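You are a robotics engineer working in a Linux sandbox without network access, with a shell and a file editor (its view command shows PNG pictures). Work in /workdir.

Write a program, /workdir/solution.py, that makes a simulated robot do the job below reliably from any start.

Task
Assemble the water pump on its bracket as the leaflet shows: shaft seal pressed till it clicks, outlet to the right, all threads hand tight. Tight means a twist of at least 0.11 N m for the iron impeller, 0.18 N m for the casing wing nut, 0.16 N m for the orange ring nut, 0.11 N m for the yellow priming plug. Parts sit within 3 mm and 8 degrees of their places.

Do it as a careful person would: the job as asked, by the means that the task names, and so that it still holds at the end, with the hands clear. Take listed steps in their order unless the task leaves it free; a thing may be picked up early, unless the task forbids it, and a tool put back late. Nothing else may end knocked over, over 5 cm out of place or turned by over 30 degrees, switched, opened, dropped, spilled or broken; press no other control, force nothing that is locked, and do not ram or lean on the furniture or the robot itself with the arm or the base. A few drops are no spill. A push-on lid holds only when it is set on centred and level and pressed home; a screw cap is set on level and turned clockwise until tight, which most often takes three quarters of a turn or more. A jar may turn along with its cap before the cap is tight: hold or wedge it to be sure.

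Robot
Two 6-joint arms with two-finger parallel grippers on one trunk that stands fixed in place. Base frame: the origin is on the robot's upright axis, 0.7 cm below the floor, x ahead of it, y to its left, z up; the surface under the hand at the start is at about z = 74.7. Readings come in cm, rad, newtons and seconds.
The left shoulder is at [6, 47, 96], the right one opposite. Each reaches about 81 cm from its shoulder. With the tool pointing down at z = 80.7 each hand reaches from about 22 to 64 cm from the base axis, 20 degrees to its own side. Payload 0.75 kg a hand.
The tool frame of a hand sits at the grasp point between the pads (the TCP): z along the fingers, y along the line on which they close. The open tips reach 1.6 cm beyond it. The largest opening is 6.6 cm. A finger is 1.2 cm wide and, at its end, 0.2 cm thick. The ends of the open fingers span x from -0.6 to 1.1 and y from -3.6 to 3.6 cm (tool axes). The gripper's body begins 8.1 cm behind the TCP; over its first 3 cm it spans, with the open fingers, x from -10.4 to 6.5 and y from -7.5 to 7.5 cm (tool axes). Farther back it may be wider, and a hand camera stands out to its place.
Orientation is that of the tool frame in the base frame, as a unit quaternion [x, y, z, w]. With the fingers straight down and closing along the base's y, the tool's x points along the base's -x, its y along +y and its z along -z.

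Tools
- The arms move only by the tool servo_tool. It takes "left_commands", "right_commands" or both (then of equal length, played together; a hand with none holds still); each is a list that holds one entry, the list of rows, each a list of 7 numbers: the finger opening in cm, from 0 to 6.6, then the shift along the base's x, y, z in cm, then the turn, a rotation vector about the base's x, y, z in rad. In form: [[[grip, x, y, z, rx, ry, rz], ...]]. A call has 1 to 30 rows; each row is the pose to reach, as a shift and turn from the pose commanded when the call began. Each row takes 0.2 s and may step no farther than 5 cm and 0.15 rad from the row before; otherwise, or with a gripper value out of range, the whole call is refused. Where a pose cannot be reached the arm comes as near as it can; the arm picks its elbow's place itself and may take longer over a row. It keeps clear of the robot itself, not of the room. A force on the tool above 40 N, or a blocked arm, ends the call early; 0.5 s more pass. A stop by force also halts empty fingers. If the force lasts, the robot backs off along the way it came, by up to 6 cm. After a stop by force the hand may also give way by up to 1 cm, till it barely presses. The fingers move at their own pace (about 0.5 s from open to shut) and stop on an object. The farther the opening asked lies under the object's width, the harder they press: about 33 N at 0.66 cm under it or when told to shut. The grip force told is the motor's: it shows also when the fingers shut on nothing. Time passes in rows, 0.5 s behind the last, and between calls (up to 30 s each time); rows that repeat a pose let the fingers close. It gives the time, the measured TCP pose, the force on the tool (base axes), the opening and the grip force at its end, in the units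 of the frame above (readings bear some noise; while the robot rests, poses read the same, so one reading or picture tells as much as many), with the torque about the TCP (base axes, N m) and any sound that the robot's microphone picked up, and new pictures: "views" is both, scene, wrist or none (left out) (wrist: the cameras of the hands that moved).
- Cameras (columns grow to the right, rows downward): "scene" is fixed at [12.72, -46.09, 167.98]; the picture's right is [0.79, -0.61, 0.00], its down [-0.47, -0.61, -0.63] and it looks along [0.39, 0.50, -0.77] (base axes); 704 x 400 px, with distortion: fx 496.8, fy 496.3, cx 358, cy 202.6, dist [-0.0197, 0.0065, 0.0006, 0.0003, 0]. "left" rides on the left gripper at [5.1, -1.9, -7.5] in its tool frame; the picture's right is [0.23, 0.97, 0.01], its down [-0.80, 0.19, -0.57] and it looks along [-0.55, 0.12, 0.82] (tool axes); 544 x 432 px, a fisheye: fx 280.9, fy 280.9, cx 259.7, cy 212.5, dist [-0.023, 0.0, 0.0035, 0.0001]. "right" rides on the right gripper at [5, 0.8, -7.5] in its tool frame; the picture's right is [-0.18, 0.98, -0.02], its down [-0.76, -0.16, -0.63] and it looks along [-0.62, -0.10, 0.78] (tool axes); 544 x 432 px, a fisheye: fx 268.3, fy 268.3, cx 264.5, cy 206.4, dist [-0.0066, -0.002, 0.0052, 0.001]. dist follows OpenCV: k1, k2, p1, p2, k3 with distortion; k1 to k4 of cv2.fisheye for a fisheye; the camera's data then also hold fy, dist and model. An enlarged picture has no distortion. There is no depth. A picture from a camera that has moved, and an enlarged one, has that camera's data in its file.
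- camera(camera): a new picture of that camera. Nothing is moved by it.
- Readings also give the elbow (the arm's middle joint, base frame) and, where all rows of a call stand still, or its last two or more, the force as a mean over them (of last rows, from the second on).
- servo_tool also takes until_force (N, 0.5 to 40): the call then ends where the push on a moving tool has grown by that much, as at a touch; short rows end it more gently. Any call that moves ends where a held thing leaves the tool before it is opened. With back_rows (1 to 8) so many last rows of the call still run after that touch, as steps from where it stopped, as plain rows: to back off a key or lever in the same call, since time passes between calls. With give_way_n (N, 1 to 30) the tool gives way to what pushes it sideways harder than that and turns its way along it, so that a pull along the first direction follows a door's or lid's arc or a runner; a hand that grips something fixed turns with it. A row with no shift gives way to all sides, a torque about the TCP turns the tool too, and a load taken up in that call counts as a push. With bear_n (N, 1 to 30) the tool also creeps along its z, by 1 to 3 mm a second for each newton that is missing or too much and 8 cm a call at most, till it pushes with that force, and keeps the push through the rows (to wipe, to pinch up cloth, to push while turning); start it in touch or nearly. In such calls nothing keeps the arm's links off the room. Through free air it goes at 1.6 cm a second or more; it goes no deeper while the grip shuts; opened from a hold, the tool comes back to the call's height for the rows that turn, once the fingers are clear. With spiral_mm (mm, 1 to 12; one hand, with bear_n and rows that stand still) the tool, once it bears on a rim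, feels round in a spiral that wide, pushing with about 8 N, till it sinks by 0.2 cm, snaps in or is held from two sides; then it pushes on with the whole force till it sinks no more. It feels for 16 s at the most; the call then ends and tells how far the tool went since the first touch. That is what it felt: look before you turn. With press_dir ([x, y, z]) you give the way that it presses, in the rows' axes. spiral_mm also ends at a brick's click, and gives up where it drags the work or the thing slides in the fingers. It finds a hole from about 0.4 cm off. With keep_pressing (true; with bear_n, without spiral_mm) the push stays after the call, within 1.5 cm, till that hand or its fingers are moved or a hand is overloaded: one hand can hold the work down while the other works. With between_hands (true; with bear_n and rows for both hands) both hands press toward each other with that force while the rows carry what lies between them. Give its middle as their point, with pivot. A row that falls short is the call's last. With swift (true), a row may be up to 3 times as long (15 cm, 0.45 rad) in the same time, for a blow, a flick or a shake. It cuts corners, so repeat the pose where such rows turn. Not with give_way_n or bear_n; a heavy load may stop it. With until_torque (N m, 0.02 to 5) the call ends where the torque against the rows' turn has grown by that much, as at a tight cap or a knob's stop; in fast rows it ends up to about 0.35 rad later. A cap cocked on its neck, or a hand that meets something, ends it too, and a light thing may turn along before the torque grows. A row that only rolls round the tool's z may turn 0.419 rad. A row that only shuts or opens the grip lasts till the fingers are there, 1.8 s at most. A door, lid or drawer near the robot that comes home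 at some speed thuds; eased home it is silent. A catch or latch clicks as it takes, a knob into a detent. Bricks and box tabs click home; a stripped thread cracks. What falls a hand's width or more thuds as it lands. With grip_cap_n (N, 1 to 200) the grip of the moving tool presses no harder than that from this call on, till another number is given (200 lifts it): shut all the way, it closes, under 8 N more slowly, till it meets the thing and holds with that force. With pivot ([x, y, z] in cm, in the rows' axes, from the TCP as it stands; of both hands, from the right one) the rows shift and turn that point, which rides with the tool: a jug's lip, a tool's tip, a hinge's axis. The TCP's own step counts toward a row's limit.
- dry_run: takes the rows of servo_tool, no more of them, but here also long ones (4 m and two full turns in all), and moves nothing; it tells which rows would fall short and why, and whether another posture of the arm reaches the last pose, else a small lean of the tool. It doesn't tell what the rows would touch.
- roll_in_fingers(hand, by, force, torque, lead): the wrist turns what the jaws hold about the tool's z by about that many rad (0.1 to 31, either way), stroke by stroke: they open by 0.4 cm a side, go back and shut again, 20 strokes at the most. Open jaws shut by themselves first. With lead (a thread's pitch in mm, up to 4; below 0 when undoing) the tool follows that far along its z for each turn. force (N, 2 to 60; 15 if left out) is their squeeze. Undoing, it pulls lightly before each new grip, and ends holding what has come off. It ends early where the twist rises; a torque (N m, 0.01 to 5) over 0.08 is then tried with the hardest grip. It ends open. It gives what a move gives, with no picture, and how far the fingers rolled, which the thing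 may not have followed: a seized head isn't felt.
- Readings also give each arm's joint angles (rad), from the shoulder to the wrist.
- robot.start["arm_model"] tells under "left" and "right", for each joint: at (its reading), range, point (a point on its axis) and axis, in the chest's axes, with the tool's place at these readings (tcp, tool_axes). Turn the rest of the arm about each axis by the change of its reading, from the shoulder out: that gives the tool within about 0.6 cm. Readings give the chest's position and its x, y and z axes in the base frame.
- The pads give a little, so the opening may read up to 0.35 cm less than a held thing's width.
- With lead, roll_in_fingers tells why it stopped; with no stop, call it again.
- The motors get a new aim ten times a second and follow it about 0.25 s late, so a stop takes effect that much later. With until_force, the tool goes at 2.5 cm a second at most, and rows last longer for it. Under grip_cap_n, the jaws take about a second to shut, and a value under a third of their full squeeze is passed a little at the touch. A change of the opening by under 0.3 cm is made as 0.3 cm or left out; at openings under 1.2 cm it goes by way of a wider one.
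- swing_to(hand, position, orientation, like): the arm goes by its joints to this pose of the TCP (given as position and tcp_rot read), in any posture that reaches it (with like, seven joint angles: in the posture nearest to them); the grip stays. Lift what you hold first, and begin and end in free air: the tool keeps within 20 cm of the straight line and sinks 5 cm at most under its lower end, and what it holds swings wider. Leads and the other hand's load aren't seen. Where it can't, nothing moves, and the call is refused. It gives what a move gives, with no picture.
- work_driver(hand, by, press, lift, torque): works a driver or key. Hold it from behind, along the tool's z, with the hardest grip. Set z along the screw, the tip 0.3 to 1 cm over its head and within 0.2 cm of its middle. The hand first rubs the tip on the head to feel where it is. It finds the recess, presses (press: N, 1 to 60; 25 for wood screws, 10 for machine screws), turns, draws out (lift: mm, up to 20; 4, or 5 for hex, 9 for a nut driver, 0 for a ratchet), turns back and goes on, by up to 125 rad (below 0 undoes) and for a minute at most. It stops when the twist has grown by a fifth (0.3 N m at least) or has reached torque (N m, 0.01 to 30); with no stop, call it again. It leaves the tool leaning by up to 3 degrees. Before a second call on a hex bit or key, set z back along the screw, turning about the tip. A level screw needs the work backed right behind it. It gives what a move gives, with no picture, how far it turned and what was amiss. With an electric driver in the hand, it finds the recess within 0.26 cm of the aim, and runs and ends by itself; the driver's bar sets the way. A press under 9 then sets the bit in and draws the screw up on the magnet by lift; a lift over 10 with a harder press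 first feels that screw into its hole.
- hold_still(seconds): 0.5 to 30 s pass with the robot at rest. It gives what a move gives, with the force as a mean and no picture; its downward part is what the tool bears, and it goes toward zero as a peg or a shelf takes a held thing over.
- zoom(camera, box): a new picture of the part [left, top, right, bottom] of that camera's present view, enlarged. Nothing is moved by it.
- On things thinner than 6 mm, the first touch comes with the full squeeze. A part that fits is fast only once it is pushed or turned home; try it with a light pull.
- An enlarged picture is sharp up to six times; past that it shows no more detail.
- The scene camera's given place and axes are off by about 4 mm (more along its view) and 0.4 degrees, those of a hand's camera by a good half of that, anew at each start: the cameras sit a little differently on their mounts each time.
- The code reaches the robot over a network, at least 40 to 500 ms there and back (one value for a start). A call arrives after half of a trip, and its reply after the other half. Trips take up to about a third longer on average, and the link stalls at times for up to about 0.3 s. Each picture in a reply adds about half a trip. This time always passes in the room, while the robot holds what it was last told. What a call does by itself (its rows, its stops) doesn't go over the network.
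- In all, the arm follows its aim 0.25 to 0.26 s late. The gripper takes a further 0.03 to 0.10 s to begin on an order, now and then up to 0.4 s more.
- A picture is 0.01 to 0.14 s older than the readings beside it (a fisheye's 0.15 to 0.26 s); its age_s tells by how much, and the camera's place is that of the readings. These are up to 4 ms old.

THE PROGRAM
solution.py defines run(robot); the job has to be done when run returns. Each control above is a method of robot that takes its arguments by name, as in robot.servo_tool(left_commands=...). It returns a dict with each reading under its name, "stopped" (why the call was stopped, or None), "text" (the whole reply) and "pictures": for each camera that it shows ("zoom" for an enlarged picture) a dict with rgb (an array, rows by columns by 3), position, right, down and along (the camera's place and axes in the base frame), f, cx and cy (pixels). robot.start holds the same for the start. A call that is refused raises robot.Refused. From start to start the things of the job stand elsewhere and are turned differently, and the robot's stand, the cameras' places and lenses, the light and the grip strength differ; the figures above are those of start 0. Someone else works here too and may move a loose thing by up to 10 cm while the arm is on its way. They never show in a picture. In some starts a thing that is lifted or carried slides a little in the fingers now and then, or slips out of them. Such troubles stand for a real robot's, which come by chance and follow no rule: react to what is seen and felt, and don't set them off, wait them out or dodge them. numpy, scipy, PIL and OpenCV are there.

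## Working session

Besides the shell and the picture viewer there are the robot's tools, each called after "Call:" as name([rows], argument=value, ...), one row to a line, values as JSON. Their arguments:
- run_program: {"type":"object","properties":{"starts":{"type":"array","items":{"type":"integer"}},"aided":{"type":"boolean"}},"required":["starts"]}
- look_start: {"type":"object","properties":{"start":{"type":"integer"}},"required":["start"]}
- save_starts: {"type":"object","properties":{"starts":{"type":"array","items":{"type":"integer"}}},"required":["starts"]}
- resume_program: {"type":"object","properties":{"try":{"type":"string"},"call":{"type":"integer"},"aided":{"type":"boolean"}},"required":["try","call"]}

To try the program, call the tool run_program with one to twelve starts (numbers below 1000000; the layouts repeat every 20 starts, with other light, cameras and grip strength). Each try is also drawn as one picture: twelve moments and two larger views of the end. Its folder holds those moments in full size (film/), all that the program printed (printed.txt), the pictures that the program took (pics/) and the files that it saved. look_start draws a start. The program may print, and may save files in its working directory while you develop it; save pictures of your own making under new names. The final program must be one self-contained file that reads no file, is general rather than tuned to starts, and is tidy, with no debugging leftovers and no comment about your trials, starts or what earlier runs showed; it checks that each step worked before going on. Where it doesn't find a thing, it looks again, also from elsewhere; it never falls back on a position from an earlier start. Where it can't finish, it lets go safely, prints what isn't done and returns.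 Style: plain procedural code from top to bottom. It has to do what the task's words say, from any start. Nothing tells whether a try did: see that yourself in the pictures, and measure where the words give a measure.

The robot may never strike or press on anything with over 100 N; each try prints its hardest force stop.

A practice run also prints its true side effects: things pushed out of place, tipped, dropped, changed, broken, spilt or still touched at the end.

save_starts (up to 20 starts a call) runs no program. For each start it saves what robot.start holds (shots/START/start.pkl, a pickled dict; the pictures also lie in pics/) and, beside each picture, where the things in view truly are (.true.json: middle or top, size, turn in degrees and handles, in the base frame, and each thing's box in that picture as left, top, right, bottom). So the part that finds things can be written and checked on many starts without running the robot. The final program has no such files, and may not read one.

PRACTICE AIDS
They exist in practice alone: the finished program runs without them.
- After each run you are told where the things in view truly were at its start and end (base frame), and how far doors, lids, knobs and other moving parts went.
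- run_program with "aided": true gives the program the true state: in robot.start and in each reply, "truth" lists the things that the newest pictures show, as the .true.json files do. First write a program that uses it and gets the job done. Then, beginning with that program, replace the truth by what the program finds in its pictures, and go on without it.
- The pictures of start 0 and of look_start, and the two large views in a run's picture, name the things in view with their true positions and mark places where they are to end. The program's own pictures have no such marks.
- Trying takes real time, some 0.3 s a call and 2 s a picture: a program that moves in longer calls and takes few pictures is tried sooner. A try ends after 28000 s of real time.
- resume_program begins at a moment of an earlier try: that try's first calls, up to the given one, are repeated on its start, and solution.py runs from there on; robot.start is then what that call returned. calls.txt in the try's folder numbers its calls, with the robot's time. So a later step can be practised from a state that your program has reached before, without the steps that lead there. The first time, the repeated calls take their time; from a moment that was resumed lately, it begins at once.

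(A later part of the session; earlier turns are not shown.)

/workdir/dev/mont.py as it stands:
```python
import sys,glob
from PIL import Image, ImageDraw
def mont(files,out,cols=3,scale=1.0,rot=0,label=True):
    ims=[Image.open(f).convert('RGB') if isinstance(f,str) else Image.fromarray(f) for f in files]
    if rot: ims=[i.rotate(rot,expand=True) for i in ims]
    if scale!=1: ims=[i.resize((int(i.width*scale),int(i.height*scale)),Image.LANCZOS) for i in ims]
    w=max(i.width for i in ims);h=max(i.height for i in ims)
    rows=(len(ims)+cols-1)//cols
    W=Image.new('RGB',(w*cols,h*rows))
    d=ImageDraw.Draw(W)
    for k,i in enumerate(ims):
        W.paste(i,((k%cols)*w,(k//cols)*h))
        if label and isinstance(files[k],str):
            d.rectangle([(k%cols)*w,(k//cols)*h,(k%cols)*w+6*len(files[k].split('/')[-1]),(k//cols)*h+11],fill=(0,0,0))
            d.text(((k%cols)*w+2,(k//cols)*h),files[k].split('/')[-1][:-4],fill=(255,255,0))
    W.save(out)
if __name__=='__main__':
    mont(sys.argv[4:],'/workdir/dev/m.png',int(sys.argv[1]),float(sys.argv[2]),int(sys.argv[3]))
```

```bash
cd /workdir/dev && cat src/45_handle.py src/50_screw.py
```

```text
# ---------------------------------------------------------------- taking and setting down

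STIFFNESS = np.array([43.0, 265, 600, 600, 600, 600])    # of the joints, in N m per rad


def squeeze(hand, opening):
    play(hand, [ARM[hand]["aim"]] * 2, opening)


def same_turn(kind, pose, like):
    """The pose turned about the part's own axis, as far as that changes nothing, to be nearest the other one."""
    turn = inv(pose) @ like
    angle = np.arctan2(turn[1, 0] - turn[0, 1], turn[0, 0] + turn[1, 1])
    return pose @ spin(2, angle - wrapped(angle, 2 * np.pi if kind == "casing" else np.pi if kind in WINGED else 1e-6))


def sway_of(view, screen):
    """How far from its known place the pump shows in this picture."""
    return fit(assembly(), [view], np.repeat([0.001, 0.08], 3), [screen], (6, 3, 1.5))[0]


def sight(hand, name, reach, on_pump=False):
    """Measure anew where the part is. Returns whether it was seen."""
    body = BODY[name]
    kind, old = body["kind"], body["pose"]
    view = close_up(hand, skin_of(kind, old), reach + 0.6 + on_pump)
    if on_pump:
        view["pose"] = inv(sway_of(view, (kind, old))) @ view["pose"]
    guesses = turned(old, middle_of(kind, old), np.arange(-3, 5) * np.pi / 8 if kind in WINGED else 0.0)
    others = [(other["kind"], other["pose"]) for other in BODY.values() if other is not body]
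    pose, likeness = recognise(kind, guesses, [view], [reach, reach, 0.25 if on_pump else 0.12], others)
    if not on_pump or likeness < -0.1: say('sight', name, twist_between(old, same_turn(kind, pose, old)) * [57, 57, 57, 10, 10, 10], likeness)
    show('sight', view, [(kind, pose)], standing(name))
    seen = likeness > (-0.22 if on_pump else -0.15)
    if seen:
        body["pose"] = same_turn(kind, pose, old)
    return seen


def levelled(pose):
    """The pose stood upright if it nearly is."""
    return frame(UP * yaw_of(pose), pose[:3, 3]) if tilt_of(pose) < 0.08 else pose


def depth_of(body, tool):
    """How far the finger tips are below the top of the part."""
    return skin_of(body["kind"], body["pose"])[:, 2].max() - carry_points(tool, TIP)[2]


def way_out(body):
    """The shift by which a part that lies under an overhang of the pump comes free of it."""
    offset = (middle_of(body["kind"], body["pose"]) - BODY["bracket"]["pose"][:3, 3]) * [1, 1, 0]
    if body["kind"] == "gasket" and norm(offset) < 1.3:
        return -1.3 * offset
    column = np.vstack(skin_of(body["kind"], body["pose"])[::2] + np.arange(1, 10, 0.5)[:, None, None] * UP)
    shifts = np.outer(np.arange(0, 4.1, 0.5), unit(offset)) * (body["pose"][2, 3] < ROOM["bench"] + 2)
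    return max(shifts, key=lambda shift: min(0.6, *(distance_to(*piece, column + shift).min() for piece in assembly())))


def take(hand, name, grip, width):
    """Go to the part, grip it and lift it."""
    body = BODY[name]
    kind = body["kind"]
    thin, soft = kind in ("shim", "washer"), kind == "neck ring"
    above = depth_of(body, body["pose"] @ grip) + 0.6
    travel(hand, raised(hand, levelled(body["pose"]) @ grip, above + 1.2), width + 1.0)
    for reach, height in ((0.8, above), (0.25, min(above, 0.45))):
        seen = sight(hand, name, reach)
        goal = levelled(body["pose"]) @ grip
        if not seen or norm(twist_between(tool_pose(hand), goal)[:3]) > 0.45:
            raise Setback(f"the {name} is not where it was")
        sink(hand, shifted(goal, height * UP), 0.5)
        settle(hand, shifted(goal, height * UP), 0.08)
    for last in (False, False, True):
        if sink(hand, shifted(goal, -(0.05 + 0.15 * thin) * UP), 0.2) > 0.1 * thin - 0.28 or last:
            break
        say('overshot', tip_miss(hand, goal) * 10)
        rise(hand, 1.2)
    say('at grip', tip_miss(hand, goal) * 10, LINK['readings'][hand + '_contact_force'][2])
    squeeze(hand, (width - 0.33) * soft)
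    say('gap', gap_of(hand), width, LINK['readings'][hand + '_gripper_force'])
    if not (soft or 0.3 * width < gap_of(hand) < width + 0.3):
        raise Setback(f"the fingers have missed the {name}")
    held, shift = inv(tool_pose(hand)) @ levelled(body["pose"]), way_out(body)
    if shift.any():
        say('way out', shift)
        follow(hand, joints_for(hand, shifted(tool_pose(hand), 0.7 * UP + np.outer([0.2, 1], shift))), pace=1.0)
    if "force" in rise(hand, 2.5) or gap_of(hand) < 0.15:
        raise Setback(f"the {name} does not come up")
    body.update(hand=hand, held=held)
    if kind != "gasket":
        watch(hand)


def watch(hand, seat=None):
    """Measure how the part sits in the fingers and, given its seat, where that is from this posture."""
    body, tool = load_of(hand), tool_pose(hand)
    kind, pose = body["kind"], tool @ body["held"]
    view = close_up(hand, np.vstack([skin_of(kind, pose), skin_of(kind, pose if seat is None else seat)]), 1.0)
    found, likeness = recognise(kind, pose, [view], [0.6 if kind == "neck ring" else 0.3] * 2 + [0.3], assembly(), 0.1)
    if likeness < -0.05:
        hinge = tool @ frame(shift=TIP)
        guesses = [turned(hinge @ spin(1, tilt) @ inv(hinge) @ pose, hinge[:3, 3], turn)
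                   for tilt, turn in zip(*combinations(np.arange(-0.8, 0.9, 0.2), [-0.35, 0, 0.35]))]
        slipped, better = recognise(kind, guesses, [view], [0.8, 0.8, 0.8], assembly(), 0.15, 4)
        if better > likeness + 0.03:
            found, likeness = slipped, better
    found = same_turn(kind, fit([(kind, found)], [view], np.repeat([0.05, 0.1], 3), assembly(), (2, 1.2))[0] @ found, pose)
    play_left = max(distance_to(*finger, skin_of(kind, found)).min() for finger in gripper_solids(tool, gap_of(hand))[:2])
    change = twist_between(body['held'], inv(tool) @ found) * [57, 57, 57, 10, 10, 10]; show('watch', view, [(kind, found)], assembly())
    if seat is None or likeness < -0.25 or play_left > 0.45: say('watch', change.round(1), likeness, play_left)
    if likeness < -0.25 or play_left > 0.45 or gap_of(hand) < 0.15:
        raise Setback(f"the {kind} is not seen in the fingers")
    body.update(pose=found, held=inv(tool) @ found)
    if seat is None:
        return None
    seen = sway_of(view, (kind, found)) @ seat
    say('watch', change.round(1), likeness, 'sway', ((seen - seat)[:3, 3] * 10).round(1), 'off', (twist_between(seen, found) * [57, 57, 57, 10, 10, 10]).round(1))
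    if kind == "plug" and in_sight(skin_of("washer", BODY["washer"]["pose"]), view["pose"][:3, 3],
                                   [(kind, found), *hands_in(view)]).mean() > 0.5:
        if not (sight(hand, "washer", 0.4, True) and on_guide("washer", 0.45)):
            raise Setback("the washer has shifted")
        say('washer', (BODY["washer"]["pose"] - seats_of('washer')[0])[:3, 3] * 10)
    return seen


def let_go(hand, opening=None):
    """Open the fingers, by default just as far as the held part needs."""
    body = load_of(hand)
    if body:
        body.update(hand=None, pose=tool_pose(hand) @ body["held"])
    squeeze(hand, opening or gap_of(hand) + {"neck ring": 0.75, "gasket": 0.5}.get(body and body["kind"], 1.0))


def set_down(hand, goal):
    body = load_of(hand)
    tool = goal @ inv(body["held"])
    travel(hand, raised(hand, tool, 1.2))
    sink(hand, shifted(tool, -0.3 * UP), 0.25, 0.3)
    let_go(hand)
    rise(hand, depth_of(body, tool_pose(hand)) + 2)


def insert(hand, name, seat):
    """Lower the held part over its guide until it is down and centred."""
    body = BODY[name]
    _, height, enough, lowest = np.multiply(SEATS[body["kind"]], ROOM["size"])

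    def tool_for(above):
        lead = (BODY["washer"]["pose"] - seat)[:3, 3] * [1, 1, 0] if name == "plug" and above > 0.8 else 0
        tool = shifted(seen, above * UP + lead) @ inv(body["held"])
        if tool[2, 2] > -0.25 or norm(wrist_offset(hand, tool)) > 60 or crowding(shifted(tool, 1.2 * UP), gap_of(hand), name) > 1.2:
            raise Setback(f"the {name} has turned in the fingers")
        return tool

    seen = seat
    travel(hand, raised(hand, tool_for(lowest), height + 1.5 - lowest))
    seen = watch(hand, seat)
    for count in range(12):
        follow(hand, joints_for(hand, tool_for(height + 0.8)), pace=1.0)
        sink(hand, tool_for(height + 0.35), 0.3)
        seen = shifted(watch(hand, seat), spin(2, 2.4 * count)[:3, 0] * 0.015 * max(count - 3, 0) * (height > enough))
        settle(hand, tool_for(height + 0.2), 0.05, 8)
        say('aligned', (tip_miss(hand, tool_for(height)) * 10).round(1))
        for above, step, steer in ((height - 0.15, 0.15, 0.7), (height - 0.45, 0.15, 0.7), (lowest, 0.3, 0.4)):
            if sink(hand, tool_for(max(above, lowest)), step, steer) > 0.2 or above <= lowest:
                break
        say('down', (tip_miss(hand, tool_for(lowest)) * 10).round(1), LINK['readings'][hand + '_contact_force'], near_truth(body))
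        seen = watch(hand, seat)
        *aside, height = (body["pose"] - seen)[:3, 3]
        if height < enough and norm(aside) < CENTRED.get(name, 0.8) * (0.6 + 0.05 * count):
            return
    raise Setback(f"the {name} does not go on")


def lay_gasket(hand, seat):
    """Lower the limp gasket between the studs, land its far side beyond the lip and draw it back against it."""
    tool = seat @ inv(BODY["gasket"]["held"])
    across = unit((seat[:3, 3] - carry_points(tool, TIP)) * [1, 1, 0])
    travel(hand, raised(hand, tool, 7.5 + DROOP))
    for height, lead, step in ((6.3 + DROOP, 0.1, 0.5), (1 + DROOP, 0.25, 0.7), (DROOP, 0.4, 0.3), (1.4, 0.1, 0.25), (0.9, 0, 0.25)):
        goal = raised(hand, shifted(tool, lead * across), height)
        sink(hand, goal, step)
        say('gasket', height, tip_miss(hand, goal) * 10, near_truth(dict(BODY['gasket'], pose=seat)))
        if gap_of(hand) < 0.15:
            raise Setback("the gasket has slipped out")
        if height == 1 + DROOP:
            tool = sway_of(close_up(hand, skin_of("gasket", seat), 1.0), ("gasket", shifted(seat, DROOP * UP))) @ tool


def press_home(hand):
    """Bear down on the held part, each time harder or a little to another side, until it is heard to snap in."""
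    aim, joints, tip = ARM[hand]["aim"], joints_now(hand), frame(shift=TIP)
    levers = twist_between(forward(hand, joints) @ tip, forward(hand, joints + 1e-4 * np.eye(6)) @ tip)[:, 3:] / 1e-2
    for count, force in enumerate((20, 20, 23, 23, 26, 26, 29, 32)):
        push = spin(2, joints[0] + 2.4 * (count - 1))[:3, :3] @ [-5 * (count > 0), 0, -force]
        shares = np.interp(np.arange(28), [0, 15, 19, 26], [0, 1, 1, 0])
        if play(hand, forward(hand, inverse(hand, aim) + np.outer(shares, levers @ push / STIFFNESS))):
            play(hand, aim)
        say('press', force, LINK['heard'], LINK['readings'][hand + '_position'], LINK['readings'][hand + '_contact_force'])
        if LINK["heard"].endswith(("snap", "click")):
            return
        rise(hand, 0.5)
        play(hand, aim)
    raise Setback("the seal has not clicked")


def nudge_gasket(seat):
    """Push the gasket off the lip: set the shut fingers beside it where it stands out, and open them."""
    body = BODY["gasket"]
    tools, _, prices = grips_of("gasket")
    off = (body["pose"] - seat)[:3, 3] * [1, 1, 0]
    outward = unit((carry_points(seat @ tools, [TIP])[:, 0] - seat[:3, 3]) * [1, 1, 0])
    goals = shifted(seat @ tools, outward * (0.8 + norm(off)) + 0.06 * UP)
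    costs = np.array([grip_costs(hand, "gasket", seat) for hand in HANDS]) + prices + 30 * (1 - outward @ unit(off))
    index, cost = cheapest(costs, lambda _, grip: price_of(
        crowding(shifted(goals[grip], np.outer([0.4, 2, 4], UP)), [0, 1.2], "gasket").max()))
    if cost > 25:
        raise Setback("no finger gets beside the gasket")
    hand, goal = HANDS[index[0]], goals[index[1]]
    travel(hand, raised(hand, goal, 1.5), 0)
    sink(hand, goal, 0.3)
    for _ in range(8):
        if 0.12 < norm(tip_miss(hand, goal) * [1, 1, 2]) < 1:
            trim(hand, goal)
    say('nudge', hand, off * 10, cost, tip_miss(hand, goal) * 10)
    squeeze(hand, 1.0 + 2 * norm(off))
    squeeze(hand, 0)
    rise(hand, 5, FULL_OPEN / 4)
    return hand


# ---------------------------------------------------------------- threads

NOTCH = np.pi / 36    # strokes are planned in steps of this angle
TIGHT = {"impeller": 0.11, "wing nut": 0.18, "plug": 0.11, "ring nut": 0.16}    # N m
MARGIN = 0.13    # by how much a single reading of the twist has to be higher


def free_opening(kind):
    """The opening at which the fingers can turn round the part."""
    return grips_of(kind)[1][abs(grips_of(kind)[0][:, 2, 1]) < 0.1].max() + 1.0


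def idle_turns(kind):
    """For each grip, through what angle it may slip before it drives the part by its wings."""
    tools, widths, _ = grips_of(kind, True)
    ahead = tools[:, 0, 1] * tools[:, 1, 1]
    return np.maximum(0.9 - ahead * np.where(widths > 1.5, 6, 1), 0) * (widths > 1) * (kind in WINGED)


def stroke_lengths(hand, name, place):
    """For each turn of the part at that place and each grip, through what angle the hand can turn it clockwise."""
    tools, widths, _ = grips_of(kind_of(name), True)
    poses = (frame(np.outer(NOTCH * np.arange(72), UP), place + 0.15 * UP)[:, None] @ tools).reshape(-1, 4, 4)
    _, first, same = np.unique(np.round(poses.reshape(-1, 16), 3) + 0.0, axis=0, return_index=True, return_inverse=True)
    fine = (strain(hand, shifted(poses[first], UP)) < 2.5) & (poses[first, 2, 2] < -0.52) & (abs(poses[first, 2, 1]) < 0.2)
    fine[fine] = crowding(poses[first[fine]], free_opening(kind_of(name)), name) < 0.85
    for width in set(widths):
        own = fine & (widths[first % len(tools)] == width)
        fine[own] = crowding(poses[first[own]], width, name) < 0.85
    fine = fine[same].reshape(72, -1)
    return NOTCH * (np.cumprod([np.roll(fine, back, 0) for back in range(37)], 0).sum(0) - 1)


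def regrip(hand, body, goal, width):
    """Shut the fingers anew on a part that sits on its thread. Returns whether they hold it as they should."""
    opening = free_opening(body["kind"])
    if norm(tip_miss(hand, goal)) > 1.5:
        travel(hand, raised(hand, goal, depth_of(body, goal) + 1), opening)
    else:
        start, end = tool_pose(hand), shifted(goal, 0.25 * UP)
        joints = np.linspace(inverse(hand, start), inverse(hand, end), 20)
        tips = np.linspace(carry_points(shifted(start, 0.2 * UP), TIP), carry_points(end, TIP), 20)
        way = shifted(forward(hand, joints), tips - carry_points(forward(hand, joints), [TIP])[:, 0])
        follow(hand, joints_for(hand, way), opening, trust=0.6)
    sink(hand, shifted(goal, 0.15 * UP), 0.5)
    settle(hand, goal, 0.13, 5)
    squeeze(hand, 0)
    if (1.2 if body["kind"] == "wing nut" else width) - 0.5 < gap_of(hand) < width + 0.4:
        body.update(hand=hand, held=inv(goal) @ body["pose"])
    else:
        say('REGRIP failed', gap_of(hand), width, tip_miss(hand, goal) * 10)
        squeeze(hand, opening)
    return body["hand"] == hand


def stroke(hand, body, angle, pace):
    """Turn the held part clockwise about its upright axis and let go under load. Returns the twist that it stood."""
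    axis, gap = body["pose"][:3, 3], gap_of(hand)
    way = turned(shifted(body["pose"] @ inv(body["held"]), -0.15 * UP), axis, np.linspace(0, -angle, 30))
    held_up = "torque" in follow(hand, joints_for(hand, way[1:]), pace=pace, trust=0.0, until_torque=TIGHT[body["kind"]] + MARGIN)
    if held_up:
        follow(hand, joints_for(hand, turned(tool_pose(hand), axis, -0.08)), trust=0.0)
    say('twist', hand, round(np.degrees(angle)), 'lean', round(np.degrees(np.pi - tilt_of(way[0]))), 'err', (twist_between(way[-1], tool_pose(hand)) * [57, 57, 57, 10, 10, 10]).round(1), 'Fz', LINK['readings'][hand + '_contact_force'][2], 'Mz', LINK['readings'][hand + '_moment'][2], 'gap', gap, gap_of(hand))
    twist = (LINK["readings"][hand + "_moment"][2] + MARGIN * held_up) * (gap_of(hand) > gap - 0.35)
    let_go(hand, free_opening(body["kind"]))
    body["pose"] = frame(UP * yaw_of(body["pose"]), axis)
    return twist


def screw_home(hand, name, seat):
    """Turn the part down its thread, stroke by stroke, until it is tight. Returns the hand that did it."""
    body, axis = BODY[name], seat[:3, 3]
    kind = body["kind"]
    tools, widths, prices = grips_of(kind, True)
    lengths = np.array([stroke_lengths(own, name, axis) for own in HANDS])
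    gains = 2 * np.sqrt(np.clip(lengths - idle_turns(kind), 0, 1.6)) + 0.3 * lengths
    merits = np.where(lengths > 0, gains - 0.4 * prices - 1.5 * (np.pi - tilt_of(tools)) ** 2, -np.inf)
    say('strokes', np.degrees(lengths.max(2).max(1)), 'least', np.degrees((lengths - idle_turns(kind)).max(2).min(1)))
    twists, firm, unseen = [0.1], 0, 0
    for _ in range(90):
        height, notch = body["pose"][2, 3] - axis[2], round(yaw_of(body["pose"]) / NOTCH) % 72
        body["pose"] = frame(UP * yaw_of(body["pose"]), axis + height * UP)
        if body["hand"]:
            side, grip = HANDS.index(hand), norm(tools - inv(body["held"]), axis=(1, 2)).argmin()
        else:
            choices = merits[:, notch] + 0.7 * np.array([[own == hand] for own in HANDS])
            if choices.max() == -np.inf:
                raise Setback(f"no grip can turn the {name}")
            side, grip = np.unravel_index(choices.argmax(), choices.shape)
            hand = HANDS[side]
        firm_before, firm = firm, 0
        if body["hand"] or regrip(hand, body, turned(body["pose"], axis, -0.03) @ tools[grip], widths[grip]):
            slow = height < 0.25
            twists.append(stroke(hand, body, np.clip(lengths[side, notch, grip], 0.2, 1.8 if slow else 3.1), 0.5 if slow else 1.0))
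            spare = twists[-1] - np.median(twists[:12]) - TIGHT[kind]
            firm = (firm_before + 1 + 2 * spare / MARGIN) * (spare > 0)
        if not sight(hand, name, 0.1, True):
            rise(hand, depth_of(body, tool_pose(hand)) + 1.5)
            unseen += not sight(hand, name, 0.3, True)
        say('TORQUE', twists[-1] - np.median(twists[:12]), firm, 'height', body['pose'][2, 3] - axis[2], 'tilt', round(np.degrees(tilt_of(body['pose']))), 'yaw', round(np.degrees(yaw_of(body['pose']))), near_truth(body))
        if unseen > 1 or not on_guide(name):
            raise Setback(f"the {name} is not on its thread")
        if firm >= 3 and body["pose"][2, 3] - axis[2] < min(0.15 + 0.02 * firm, 0.35):
            return hand
        if abs(wrapped(yaw_of(body["pose"]) - notch * NOTCH)) < 0.1:
            merits[side, notch, norm(tools - tools[grip], axis=(1, 2)) < 0.6] -= 0.3
    raise Setback(f"the {name} does not get tight")
```

```bash
cd /workdir/dev && cat src/60_job.py devtail.py e10.py; cat t_plan.py; ls
```

```text
# ---------------------------------------------------------------- the job

# A seat's height over the flange; and over that seat, where the part meets its guide, the highest at which it is down,
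# and how far it is lowered.
Seat = namedtuple("Seat", "height entry down lowest")
SEATS = {"seal": Seat(0, 2.5, 0.6, 0.25), "shim": Seat(1.16, 1.34, 0.85, 0), "impeller": Seat(1.4, 1.14, 0.85, 0),
         "gasket": Seat(0, 4.5, 1.2, 0.9), "diffuser": Seat(0, 2.8, 0.2, -0.2), "neck ring": Seat(3.2, 1.77, 2.05, 1.72),
         "casing": Seat(0.3, 5.7, 0.3, -0.2), "wing nut": Seat(4.6, 1.4, 1.15, 0), "washer": Seat(4.63, 0.1, 0.3, 0),
         "plug": Seat(3.72, 1.13, 0.65, 0), "valve": Seat(6.31, 0.72, 0.3, -0.2), "hose tail": Seat(7.33, 1.25, 0.3, -0.2),
         "ring nut": Seat(5.96, 4.03, 0.85, 0)}
PATIENCE = 7200    # s after which no new step is begun
NO_SEATS = np.zeros((0, 4, 4))
CENTRED = {"gasket": 0.13, "neck ring": 0.22, "washer": 0.28}    # parts that are let go unguided: how far off centre they may lie


def seats_of(name):
    """The poses in which the part may end."""
    kind = kind_of(name)
    place = UP * SEATS[kind].height + (PORT * [1, 1, 0] if kind in ("washer", "plug") else 0)
    if kind == "wing nut":
        place = carry_points(spin(2, STUD_ANGLES[int(name[-1]) - 1]), place + [STUD_CIRCLE, 0, 0])
    return BODY["bracket"]["pose"] @ frame(np.outer([0] if kind == "casing" else ALL_ROUND, UP), place * ROOM["size"])


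def on_guide(name, reach=0.3):
    """Whether the part stands upright over its seat, as low as it gets by itself."""
    pose = BODY[name]["pose"]
    *aside, height = (pose - seats_of(name)[0])[:3, 3]
    return norm(aside) < reach and -0.5 < height < SEATS[kind_of(name)].down + 0.1 and tilt_of(pose) < 0.25


def in_place(name):
    """Whether the part, as it was last seen, sits level in its seat."""
    pose, seat = BODY[name]["pose"], seats_of(name)[0]
    *aside, height = (pose - seat)[:3, 3]
    return (norm(aside) < CENTRED.get(name, 0.25) and height < 0.3 and tilt_of(pose) < 0.025 + 0.1 * (name != "gasket")
            and (name != "casing" or abs(wrapped(yaw_of(pose) - yaw_of(seat))) < 0.1))


def carry(name, seats=NO_SEATS):
    """Take the part to one of the seats and return the hand that holds it there, or else set it down on an empty place."""
    cost, hand, grip, width, goal = choose_move(name, seats)
    if cost > 55:
        raise Setback(f"no grip reaches the {name}")
    PAST["grips"].append((name, BODY[name]["pose"] @ grip))
    take(hand, name, grip, width)
    if any(np.allclose(goal, seat) for seat in seats):
        LINK["heard"] = ""
        if name == "gasket":
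            lay_gasket(hand, goal)
        else:
            insert(hand, name, goal)
        return hand
    set_down(hand, goal)
    look_again(name)
    return None


def confirm(hand, name, seat):
    """Draw the hand back and see whether the part sits in its place."""
    body = BODY[name]
    rise(hand, max(depth_of(body, tool_pose(hand)) + 2.5, 0.5))
    if name in ("gasket", "neck ring"):
        squeeze(hand, 3 if name == "gasket" else FULL_OPEN)
        body["pose"] = seat
    if not sight(hand, name, 0.4, True):
        raise Setback(f"the {name} is not seen in its place")
    say('SEATED', name, (twist_between(seat, body['pose']) * [57, 57, 0, 10, 10, 10]).round(1), near_truth(body))
    return in_place(name)


def mount(name):
    """Take the part one move further: to a stop on the bench, or into its place, made fast and seen to sit there."""
    body, seat = BODY[name], seats_of(name)[0]
    kind = body["kind"]
    if kind in TIGHT and on_guide(name) or kind == "gasket" and on_guide(name, 0.7) or kind != "seal" and in_place(name):
        hand = min(HANDS, key=lambda hand: norm((tool_pose(hand) - seat)[:3, 3]))
    elif not (hand := carry(name, seats_of(name))):
        return
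    if kind == "seal":
        press_home(hand)
    if kind in TIGHT:
        hand = screw_home(hand, name, seat)
    elif body["hand"]:
        let_go(hand)
    for _ in range(8):
        if confirm(hand, name, seat) or kind in TIGHT:
            place = body["pose"] if kind == "washer" else seat
            body.update(mounted=True, pose=frame(UP * yaw_of(body["pose"] if kind in WINGED else seat), place[:3, 3]))
            return
        if kind != "gasket" or not on_guide(name, 0.7):
            break
        hand = nudge_gasket(seat)
    raise Setback(f"the {name} does not sit in its place")


def cost_if(name, supposed):
    """How hard the part would be to take if other parts were at the supposed poses."""
    actual = {other: BODY[other] for other in supposed if other in BODY and other != name}
    BODY.update({other: dict(body, pose=supposed[other]) for other, body in actual.items()})
    cost = choose_move(name, NO_SEATS)[0]
    BODY.update(actual)
    return min(cost, 60)


def hindrances(name):
    """Loose parts that are better moved first: they bar the way to this one, or the casing would bar the way to them."""
    seats = seats_of(name)
    place = (seats[0] if name == "casing" else BODY[name]["pose"])[:3, 3]
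    near = [other for other in left_over()[1:] if other in BODY and norm(BODY[other]["pose"][:3, 3] - place) < 20]
    if name == "casing":
        pump = {other: seats_of(other)[0] for other in ("casing", "hose tail")}
        due = np.allclose(choose_move(name, seats)[-1], seats[0])
        return [other for other in near if due and cost_if(other, pump) > cost_if(other, {}) + 2]
    cost = cost_if(name, {})
    return [other for other in near if cost > 15 and cost_if(name, {other: np.eye(4)}) + cost_if(other, {}) < cost - 8]


def look_again(name):
    """Forget the part unless a close look finds it where it is thought to be."""
    PAST["places"][name] = BODY[name]["pose"][:3, 3]
    inspect(name, BODY.pop(name)["pose"], 2)


def find_again(name):
    """Look for a lost part from all sides of the place where it last was, and then all over the bench."""
    pump = BODY["bracket"]["pose"][:3, 3]
    point = np.r_[PAST["places"].get(name, pump)[:2], ROOM["bench"] + 2]
    views = [snapshot(look_at(point, 7, wish=np.array([np.cos(angle), np.sin(angle), 1.8])))
             for angle in len(PAST["mistakes"]) + ALL_ROUND[::4]]
    if name in PAST["places"] and (search_bench([name], views, point)
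                                   or norm(point - pump) < 12 and search(name, views, places_on_pump(name, views), True)):
        return
    for hand in HANDS:
        park(hand)
    views += survey("left") + survey("right")
    if not (search_bench([name], views) or search(name, views, places_on_pump(name, views), True)):
        raise Setback(f"the {name} is not to be seen")
    ROOM["edges"] = raised_edges(views)
    map_obstacles()


def lay_down(hand, name):
    """Lift the held part off the pump and put it on the bench."""
    held = BODY[name]["held"]
    BODY[name]["pose"] = tool_pose(hand) @ held
    if not rise(hand, SEATS[kind_of(name)].entry + 1):
        places = resting_poses(name)
        tools = places @ inv(held)
        set_down(hand, places[np.argmin(strain(hand, tools) + tools[:, 2, 2] + 3 * crowding(tools, gap_of(hand), name) ** 2)])


def free_hands():
    """Put down what is held, unless it is on its thread, and draw both hands up."""
    for name, body in BODY.items():
        if body["hand"] and gap_of(body["hand"]) > 0.15 and not (body["kind"] in TIGHT and on_guide(name)):
            attempt(lay_down, body["hand"], name)
    for hand in HANDS:
        if load_of(hand) or tool_pose(hand)[2, 3] < ROOM["bench"] + 20:
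            let_go(hand)
            rise(hand, 4)


def check_washer():
    """The washer lies loose until the plug is through it: see that it is still in its place."""
    look_again("washer")
    if "washer" in BODY:
        BODY["washer"]["mounted"] = on_guide("washer", 0.38)


def attempt(step, *arguments):
    """Carry out a step. Returns whether it worked."""
    try:
        step(*arguments)
    except (Setback, LINK["robot"].Refused) as trouble:
        say('SETBACK', trouble)
        return False
    return True


def assemble():
    """Mount the parts in the leaflet's order; after a setback, look where things are and try anew."""
    tries = dict.fromkeys(ORDER, 0)
    while (due := left_over()) and tries[due[0]] < 12 and LINK["readings"]["t"] < PATIENCE:
        name, step = due[0], mount
        if missing := [other for other in due if other not in BODY and (other == name or not tries[other])]:
            name, step = missing[0], find_again
        elif movable := [other for other in hindrances(name) if tries[other] < 3]:
            name, step = movable[0], carry
        tries[name] += 1
        dump(f'{name} {step.__name__}')
        if not attempt(step, name):
            attempt(free_hands)
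            if name in BODY:
                attempt(look_again, name)
            if due[0] == "plug" and not ("plug" in BODY and on_guide("plug")):
                attempt(check_washer)


def left_over():
    return [name for name in ORDER if not BODY.get(name, {}).get("mounted")]


def run(robot):
    begin(robot)
    try:
        if any(attempt(take_stock) for _ in range(3)):
            assemble()
    finally:
        attempt(free_hands)
        for hand in HANDS:
            attempt(park, hand)
        print("Not mounted: " + ", ".join(left_over()) if left_over() else "The pump is assembled.")


# ---------------------------------------------------------------- dev only
import pickle, time, traceback, sys, os, resource, copy
np.set_printoptions(precision=2, suppress=True, linewidth=170)
DEV = dict(n=0, t0=time.time(), log=None, truth={}, pics=0)
_command = command
def command(name, **arguments):
    reply = _command(name, **arguments)
    DEV['n'] += 1
    DEV['pics'] += len(reply.get('pictures') or {})
    if reply.get('truth'): DEV['truth'] = reply['truth']
    if DEV['log']:
        slim = {k: v for k, v in reply.items() if k != 'pictures'}
        slim['pictures'] = {c: {a: b for a, b in p.items() if a != 'rgb'} for c, p in (reply.get('pictures') or {}).items()}
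        pickle.dump((DEV['n'], name, arguments, slim), DEV['log']); DEV['log'].flush()
    return reply
def say(*a):
    line = ' '.join(f'{x:.2f}' if isinstance(x, float) else str(x) for x in a)
    if DEV.get('out'):
        DEV['out'].write(f"[{DEV['n']} c{time.process_time():.0f}] {line}\n"); DEV['out'].flush()
    else: print(line)
def pack(v):
    return dict({k: x for k, x in v.items() if k not in ('rgb', 'soft', 'energy', 'flat')}, jpg=cv2.imencode('.png', v['rgb'])[1])
_run = run
def run(robot):
    DEV['log'] = open('log.pkl', 'wb'); DEV['out'] = open('out.txt', 'w'); DEV['truth'] = robot.start.get('truth')
    pickle.dump(robot.start, DEV['log'])
    try:
        experiment(robot)
    except BaseException:
        say(traceback.format_exc()); print(traceback.format_exc()[-400:])
    print(f"real {time.time()-DEV['t0']:.0f} cpu {time.process_time():.0f} pics {DEV['pics']} mem {resource.getrusage(0).ru_maxrss//1024}")

def draw(v, solids, screens=(), col=(255, 0, 255), im=None, count=1200):
    im = v['rgb'].copy() if im is None else im
    for p in visible_edges(solids, v, screens, count)[1]: cv2.circle(im, tuple((p * 16).round().astype(int)), 10, col, -1, cv2.LINE_AA, 4)
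    return im
KINDS={'brass shim':'shim','cream diffuser':'diffuser','red neck ring':'neck ring','check valve':'valve','grey hose tail':'hose tail','green plug washer':'washer','shaft seal':'seal','iron impeller':'impeller','orange ring nut':'ring nut','large casing gasket':'gasket','blue pump casing':'casing','casing wing nut':'wing nut','yellow priming plug':'plug'}

_as_view = as_view
def as_view(camera, picture): return dict(_as_view(camera, picture), n=DEV['n'])
def slim(v): return {k: x for k, x in v.items() if k not in ('rgb', 'soft', 'energy', 'flat')}
def show(tag, view, solids, screens=()):
    if DEV['log']:
        with open('shows.pkl', 'ab') as f: pickle.dump((tag, slim(view), solids, screens, ROOM['size']), f)
def dump(tag):
    R = dict(ROOM, views=[slim(v) for v in ROOM.get('views', [])])
    pickle.dump((ARM, R, BODY, DEV['n']), open(f"state_{DEV['n']}.pkl", 'wb')); say('STATE', tag)
def restore(robot, path):
    A, R, B, DEV['n'] = pickle.load(open(path, 'rb')); ARM.update(A); ROOM.update(R); BODY.clear(); BODY.update(B); LINK.update(robot=robot, readings=robot.start, heard="")
def tail(r): return ' | '.join(l[:130] for l in r['text'].split('\n') if (l.startswith(('heard', 'stopped', 'note')) or ':' not in l[:24]) and 'joints allow' not in l)
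def true_of(word): return [(t['centre'], t.get('turn'), t.get('size')) for t in (DEV['truth'] or []) if word in t['name']]
def near_truth(body):
    T = [t for t in (DEV['truth'] or []) if KINDS.get(t['name']) == body['kind']]
    t = min(T, key=lambda t: norm(body['pose'][:3, 3] - t['centre']), default=None)
    return (t['centre'], t.get('yaw'), t.get('tilt')) if t else ''
def auto_restore(robot, pattern):
    import glob
    def miss(path):
        A = pickle.load(open(path, 'rb'))[0]
        return sum(norm(A[h]['aim'][:3, 3] - robot.start[h + '_position']) for h in HANDS)
    path = min((p for q in pattern.split() for p in glob.glob('/workdir/runs/' + q.replace(':', '_start').replace('=', '/state_') + '.pkl')), key=miss)
    restore(robot, path); say('restored', path)
def step(f, name):
    if name not in BODY: attempt(find_again, name)
    dump(f'{name} {f.__name__}')
    if not attempt(f, name):
        attempt(free_hands)
        if name in BODY: attempt(look_again, name)
        return False
    return True
def pic(tag, hand, point, r):
    show(tag, close_up(hand, point, r), [])
_attempt = attempt
FAILS = {}
def attempt(step, *arguments):
    try: ok = _attempt(step, *arguments)
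    except Exception:
        say('Error', traceback.format_exc()); ok = False
    if not ok and step in (mount, find_again):
        name = arguments[0]; FAILS[name] = FAILS.get(name, 0) + 1
        if FAILS[name] >= 4 and name != 'casing':
            say('SETBACK SKIPPED', name); print('skipped', name); _attempt(free_hands); ORDER.remove(name)
            if name == 'washer': ORDER.remove('plug')
    return ok
def experiment(robot):
    global PATIENCE
    PATIENCE = 4800
    _run(robot)
from lib import *
import lib
lib.say=lambda *a:None
for k in map(int,sys.argv[1:]):
    fake_layout(k,k*1.0)
    if 'bracket' not in BODY: print(k,'no gasket'); continue
    out=[]; t0=time.time(); ov=[]
    for name in ORDER:
        kind=kind_of(name); seat=seats_of(name)[0]
        if name not in BODY: BODY[name]=dict(kind=kind,pose=frame(shift=free_spot(name)),hand=None,mounted=False)
        s=name[:4]+name[-1]*(kind!=name)+':'
        for o in hindrances(name):
            m=choose_move(o,NO_SEATS); BODY[o]['pose']=m[4]; ov.append(f'{name[:4]}>{o}:{m[0]:.0f}')
        for hop in range(3):
            c,hand,grip,w,goal=choose_move(name,seats_of(name)); s+=f'{hand[0]}{c:.0f}'
            if c>55 or norm((goal-seat)[:3,3])<1: break
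            BODY[name]['pose']=goal
        if kind in TIGHT:
            L=np.array([stroke_lengths(h,name,seat[:3,3]) for h in HANDS]); m=np.degrees(np.where(L>0,L-idle_turns(kind),-1.7).max(2))
            s+=f'({m.max(0).min():.0f}-{m.max():.0f})'*bool(m.max(0).min()<30)
        if c>6 or hop>1 or '(' in s or kind=='plug' or len(s)>9+(kind!=name): out.append(s)
        BODY[name].update(mounted=True,pose=seat)
    print(k,BODY['bracket']['pose'][:2,3].round(),*out,ov,f'{time.time()-t0:.0f}s',flush=True)
__pycache__
b
ba.py
build.sh
calls.py
cam.py
devtail.py
e1.py
e10.py
e11.py
e12.py
e2.py
e3.py
e4.py
e5.py
e6.py
e7.py
e8.py
e9.py
ed.py
fiterr.py
fiterr2.py
kin.py
lg
lib.py
m.png
m2.png
m3.png
mont.py
o0
o1
offline.py
p1.py
p2.py
p3.py
p4.py
par
sfm.py
sh.py
src
t.py
t1.py
t2.py
t3.py
t4.py
t5.py
t6.py
t7.py
t8.py
t9.py
t_br.py
t_cal.py
t_cal2.py
t_col.py
t_col2.py
t_col3.py
t_cov.py
t_det.py
t_f2.py
t_fing.py
t_gap.py
t_hull.py
t_lift.py
t_miss.py
t_p1.py
t_p2.py
t_p3.py
t_p4.py
t_plan.py
t_rank.py
t_servo.py
t_servo2.py
t_servo3.py
t_show.py
t_st.py
t_tq.py
t_tr.py
t_trim.py
trims.npy
tune.py
```

```bash
cd /workdir/dev && ./b e10 && (python3 t_plan.py 0 1 2 3 4 5 6 7 8 9 > o0 2>&1 & python3 t_plan.py 10 11 12 13 14 15 16 17 18 19 > o1 2>&1; wait; cat o0 o1)
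```

```text
0 [49.  2.] plug:r18l5 [] 55s
1 [49.  8.] plug:r5 ['casi>wing nut 2:3'] 52s
2 [52. -8.] impe:l7 plug:r15r5 [] 55s
3 [ 53. -18.] casi:r7 plug:r8 [] 60s
4 [49. -6.] plug:r12 [] 66s
5 [49. -8.] plug:r7 [] 54s
6 [51. -7.] plug:r4 ['casi>wing nut 2:1'] 52s
7 [48. -0.] plug:l9l5 ['casi>plug:6'] 55s
8 [53.  0.] wing1:r15l2 wing2:r3(20-90) plug:r9r5 [] 44s
9 [51. -4.] wing2:r1(25-130) plug:r4 [] 50s
10 [52. -5.] wing2:r2(15-125) plug:r11 [] 51s
11 [47.  8.] plug:l15r6 [] 64s
12 [49. -1.] seal:r7 plug:l11r5 [] 50s
13 [ 53. -10.] casi:linf plug:r8r4 [] 48s
14 [52. -7.] impe:l6 wing1:r12 plug:r11r4 [] 50s
15 [56.  5.] gask:r6 wing1:l1(30-135) wing2:l7(5-50) plug:r5 [] 32s
16 [ 51. -11.] impe:l10 wing1:r11 plug:r6 [] 54s
17 [52. -3.] wing1:r7 wing2:r3(15-110) plug:r80 [] 44s
18 [51. -8.] plug:r9r4 [] 50s
19 [ 47. -11.] wing1:r16 wing3:r42 plug:r8 [] 108s
```

```bash
cd /workdir/dev && cat offline.py sh.py lg calls.py b build.sh ed.py
```

```text
import glob, json
sys.path.insert(0, '/workdir/dev')
from mont import mont
def unpack(v): return dict(v, rgb=cv2.imdecode(v['jpg'], 1))
def readlog(run):
    f = open(run + '/log.pkl', 'rb'); out = []
    while True:
        try: out.append(pickle.load(f))
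        except Exception: return out
class Fake:
    def __init__(s, start): s.start = start
def truth_of(k):
    d = {}
    for c in ('scene', 'left', 'right'):
        for t in json.load(open(f'/workdir/shots/{k%20}/pics/000_{c}.true.json'))['things']: d[(t['name'], tuple(t['centre']))] = t
    return list(d.values())
def load_survey(k, n='010'):
    run=f'/workdir/runs/{n}_start{k}'; L=readlog(run); begin(Fake(L[0])); V=[unpack(v) for v in pickle.load(open(run+'/views.pkl','rb'))][:24]
    A,X,P,z=pickle.load(open(run+'/cal.pkl','rb')); [ARM[h].update(A[h]) for h in HANDS]; ROOM.update(bench=z,size=1.0,spots=X); BODY.clear()
    for v,(p,g,c) in zip(V,P): v.update(pose=p,grippers=g,clear=c)
    return V
STARTS=[0,101,102,103,106,108,111,113,115,116,118,119]
def plot(series, size=(480,360), title=''):
    im=np.full((size[1],size[0],3),255,np.uint8); P=np.vstack([np.c_[x,y] for x,y in series]); lo,hi=P.min(0),P.max(0)+1e-9
    for n,(x,y) in enumerate(series):
        p=((np.c_[x,y]-lo)/(hi-lo)*[size[0]-20,-(size[1]-40)]+[10,size[1]-15]).astype(np.int32); c=[(0,0,200),(200,0,0),(0,150,0),(0,0,0)][n%4]
        cv2.polylines(im,[p],False,c,1,cv2.LINE_AA)
        for q in p: cv2.circle(im,tuple(map(int,q)),2,c,-1)
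    cv2.putText(im,f'{title} x {lo[0]:.2f}..{hi[0]:.2f} y {lo[1]:.2f}..{hi[1]:.2f}',(5,14),0,.45,(0,0,0),1,cv2.LINE_AA); return im
def rundir(r): return sorted(glob.glob(f'/workdir/runs/{r}'))[-1]
def loadall(p):
    f = open(p, 'rb'); out = []
    while True:
        try: out.append(pickle.load(f))
        except Exception: return out
@cache
def picmap(run):
    ns = [x[0] for x in readlog(run)[1:] if x[3]['pictures']]
    files = sorted(glob.glob(run + '/pics/*.png'), key=lambda p: int(p.split('/')[-1].split('_')[0]))
    return dict(zip(ns, files[-len(ns):]))
def with_rgb(run, v):
    return dict(v, rgb=cv2.imread(picmap(run)[v['n']])[..., ::-1].copy())
def shows(run): return loadall(run + '/shows.pkl')
def load_state(run, n=None):
    S = sorted(glob.glob(run + '/state_*.pkl'), key=lambda p: int(p.split('_')[-1][:-4]))
    restore(Fake(pickle.load(open(run + '/log.pkl', 'rb'))), S[0] if n is None else f'{run}/state_{n}.pkl')
def tune(kind, make, x0, items, steps=(0.08, 0.04, 0.02), spread=(.02, .02, .02, .1, .1, .02)):
    """items: (view, pose, screens, size). coordinate search on the shape's numbers"""
    def score(x):
        SHAPES[kind] = make(*x); solid.cache_clear(); s = []
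        for v, p, scr, ROOM['size'] in items: s.append(fit([(kind, p)], [dict(v, grippers={})], spread, scr, (4, 2, 1.5))[1])
        return np.mean(s)
    for v, *_ in items: softened(v)
    x = np.array(x0, float); best = score(x); print('from', best)
    for st in steps:
        for _ in range(2):
            for i in range(len(x)):
                for sg in (1, -1):
                    y = x.copy(); y[i] += sg * st; s = score(y)
                    if s > best: x, best = y, s; break
    print(kind, x.round(3).tolist(), best); return x
def fake_layout(k, plug_dir=0.0):
    begin(Fake(pickle.load(open(f'/workdir/shots/{k}/start.pkl', 'rb')))); BODY.clear(); T = truth_of(k); n = 0
    ROOM.update(size=1.0, bench=np.percentile([t['foot_top_z'][0] for t in T if 'foot_top_z' in t], 25), obstacles=KDTree(np.zeros((1, 3))))
    for t in T:
        kind = KINDS.get(t['name']); yaw = np.radians(t.get('yaw', 0) + 90)
        if 'spanner' in t['name']: ROOM['obstacles'] = KDTree(np.array(t['centre']) + np.column_stack(combinations([-1.5, 0, 1.5], [-1.5, 0, 1.5], np.arange(-4, 4.6))))
        if not kind: continue
        R = spin(2, plug_dir) @ spin(1, QUARTER) if kind == 'plug' else spin(2, yaw)
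        pose = frame(shift=t['centre']) @ R @ frame(shift=-(solid(kind)['low'] + solid(kind)['high']) / 2)
        n += kind == 'wing nut'
        BODY[kind + f' {n}' * (kind == 'wing nut')] = dict(kind=kind, pose=pose, hand=None, mounted=False)
        if kind == 'gasket':
            BODY['bracket'] = dict(kind='bracket', hand=None, mounted=True, pose=frame(UP * yaw, [*t['centre'][:2], ROOM['bench'] + 3.25]) @ frame(shift=[-9.2, 19.6, 0]))
def views_from(run, a=0, b=10**9, count=30):
    start, *L = readlog(run); V = []; LINK['readings'] = start
    for n, name, args, r in L:
        if 'left_position' in r: LINK['readings'] = r
        if name == 'camera' and a <= n <= b and len(V) < count:
            DEV['n'] = n; V.append(with_rgb(run, as_view(args['camera'], r['pictures'][args['camera']])))
    return V
def truth_at(run, n=0):
    start, *L = readlog(run)
    return start['truth'] if n == 0 and start.get('truth') else truth_of(int(run.split('start')[-1]))
_load_state = load_state
def load_state(run, n=None):
    _load_state(run, n)
    if int(run.split('/')[-1][:3]) <= 24:
        for h in HANDS: ARM[h]['cast'] = (ARM[h]['cast'] * [1/1.2, 1/1.2, 1] + [0, 0, np.log(1.2)]).astype(np.float32)
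"""sh.py size cols RUN:START=filter ...: overlays. filter: tag substrings, a-b call range, or n,n,n"""
from lib import *
ims=[]; size=int(sys.argv[1])
for arg in sys.argv[3:]:
  runs,f=arg.split('=')
  for run in sorted(glob.glob('/workdir/runs/'+runs.replace(':','_start'))):
    last=None
    for tag,v,solids,screens,ROOM['size'] in shows(run):
        n=v['n']; label=f"{run.split('start')[-1]} {n} {tag} {solids[0][0] if solids else ''}"
        if any((int(x.split('-')[0])<=n<=int(x.split('-')[-1])) if x[0].isdigit() else x in label for x in f.split(',')):
            v=with_rgb(run,v); k=size/v['rgb'].shape[1]
            im=ims.pop() if last==n else cv2.resize(v['rgb'],None,fx=k,fy=k,interpolation=cv2.INTER_AREA)
            if solids and not os.environ.get('RAW'):
                for p in visible_edges(solids,v,screens,int(size*.7))[1]: cv2.circle(im,tuple((((p+.5)*k-.5)*16).round().astype(int)),6,(0,255,255) if last==n else (255,0,255),-1,cv2.LINE_AA,4)
            if last!=n: cv2.putText(im,label,(2,11),0,.4,(0,0,0),3); cv2.putText(im,label,(2,11),0,.4,(255,255,0),1)
            ims.append(im); last=n
print(len(ims)); mont(ims[:48],'m.png',min(len(ims),int(sys.argv[2])))
#!/usr/bin/env python3
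"""lg RUNGLOB [regex] [a-b] [width]"""
import sys, re, glob
pat = sys.argv[2] if sys.argv[2:] and sys.argv[2] else 'SETBACK|SEATED|plan |!!|Error'
lo, hi = map(int, sys.argv[3].split('-')) if sys.argv[3:] and sys.argv[3] else (0, 10**9)
for run in sorted(glob.glob('/workdir/runs/' + sys.argv[1].replace(':', '_start'))):
    out, last = [], None
    for l in open(run + '/out.txt'):
        m = re.match(r'\[(\d+) c\d+\] (.*)', l); n, t = (int(m[1]), m[2]) if m else (n, l.strip())
        if not lo <= n <= hi or not re.search(pat, t): continue
        for a, b in [(r'array|np\.\w+64|checks.*|stopped in row \d+ |\(the readings.*|; the commanded.*|out of reach, approached as far as the arm can: row \d+ ', ''), ('the force on the tool passed its limit at', 'F'), (r' +', ' '), (r'\[ ', '['), (r'-?0\.(?=[ \]])', '0'), (r'(?<!\d)0\.', '.')]: t = re.sub(a, b, t)
        if t[:2] == '!!' and last == t[:16]: continue
        last = t[:16]; out.append(f'{n} {t}'[:int(sys.argv[4]) if sys.argv[4:] else 150])
    if out: print('==', run.split('/')[-1]); print('\n'.join(out))
from lib import *
for arg in sys.argv[1:]:
    runs,f=arg.split('='); lo,hi=map(int,f.split('-')); print('==',arg)
    for n,name,a,r in readlog(rundir(runs.replace(':','_start')))[1:]:
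        if lo<=n<=hi and name=='servo_tool':
            h='left' if 'left_commands' in a else 'right'; rows=np.array(a[h+'_commands'][0])
            print(n,h[0],len(rows),rows[-1,0].round(2),rows[-1,1:].round(2).tolist(),r[h+'_position'],'F',np.round(r[h+'_contact_force']).astype(int).tolist(),'Mz',r[h+'_moment'][2],'gap',r[h+'_finger_gap'],r[h+'_gripper_force'])
#!/bin/bash
/workdir/dev/build.sh dev/${1:-e1}.py
#!/bin/bash
# usage: build.sh [experiment file]  (no argument: final program)
cd /workdir
if [ -z "$1" ]; then cat dev/src/*.py > solution.py; else (echo 'import os; os.environ["OPENBLAS_NUM_THREADS"]="1"'; cat dev/src/*.py dev/devtail.py "$@") > solution.py; fi
(echo 'import os; os.environ["OPENBLAS_NUM_THREADS"]="1"'; cat dev/src/*.py dev/devtail.py dev/offline.py) > dev/lib.py
python3 -m py_compile solution.py
def sub(path, old, new):
    import glob
    path = glob.glob(f'/workdir/dev/src/{path}*')[0] if path[0].isdigit() else '/workdir/dev/' + path
    s=open(path).read(); assert s.count(old)==1, (path, old, s.count(old)); open(path,'w').write(s.replace(old,new))
def put(text):
    """replace top-level functions by name"""
    import glob, re
    for block in re.split(r'\n\n\n(?=def |@)', text.strip()):
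        name = re.search(r'def (\w+)', block).group(1)
        for path in sorted(glob.glob('/workdir/dev/src/*.py')):
            s = open(path).read()
            m = re.search(r'^(@cache\n)?def ' + name + r'\(.*?(?=\n\n\n|\n*\Z)', s, re.S | re.M)
            if m: open(path, 'w').write(s[:m.start()] + block + s[m.end():]); last = path, block; break
        else:
            s = open(last[0]).read(); open(last[0], 'w').write(s.replace(last[1], last[1] + '\n\n\n' + block)); last = last[0], block
def cut(*names):
    import glob, re
    for name in names:
        for path in sorted(glob.glob('/workdir/dev/src/*.py')):
            s = open(path).read(); open(path, 'w').write(re.sub(r'\n\n\n(@cache\n)?def ' + name + r'\(.*?(?=\n\n\n|\n*\Z)', '', s, flags=re.S))
```

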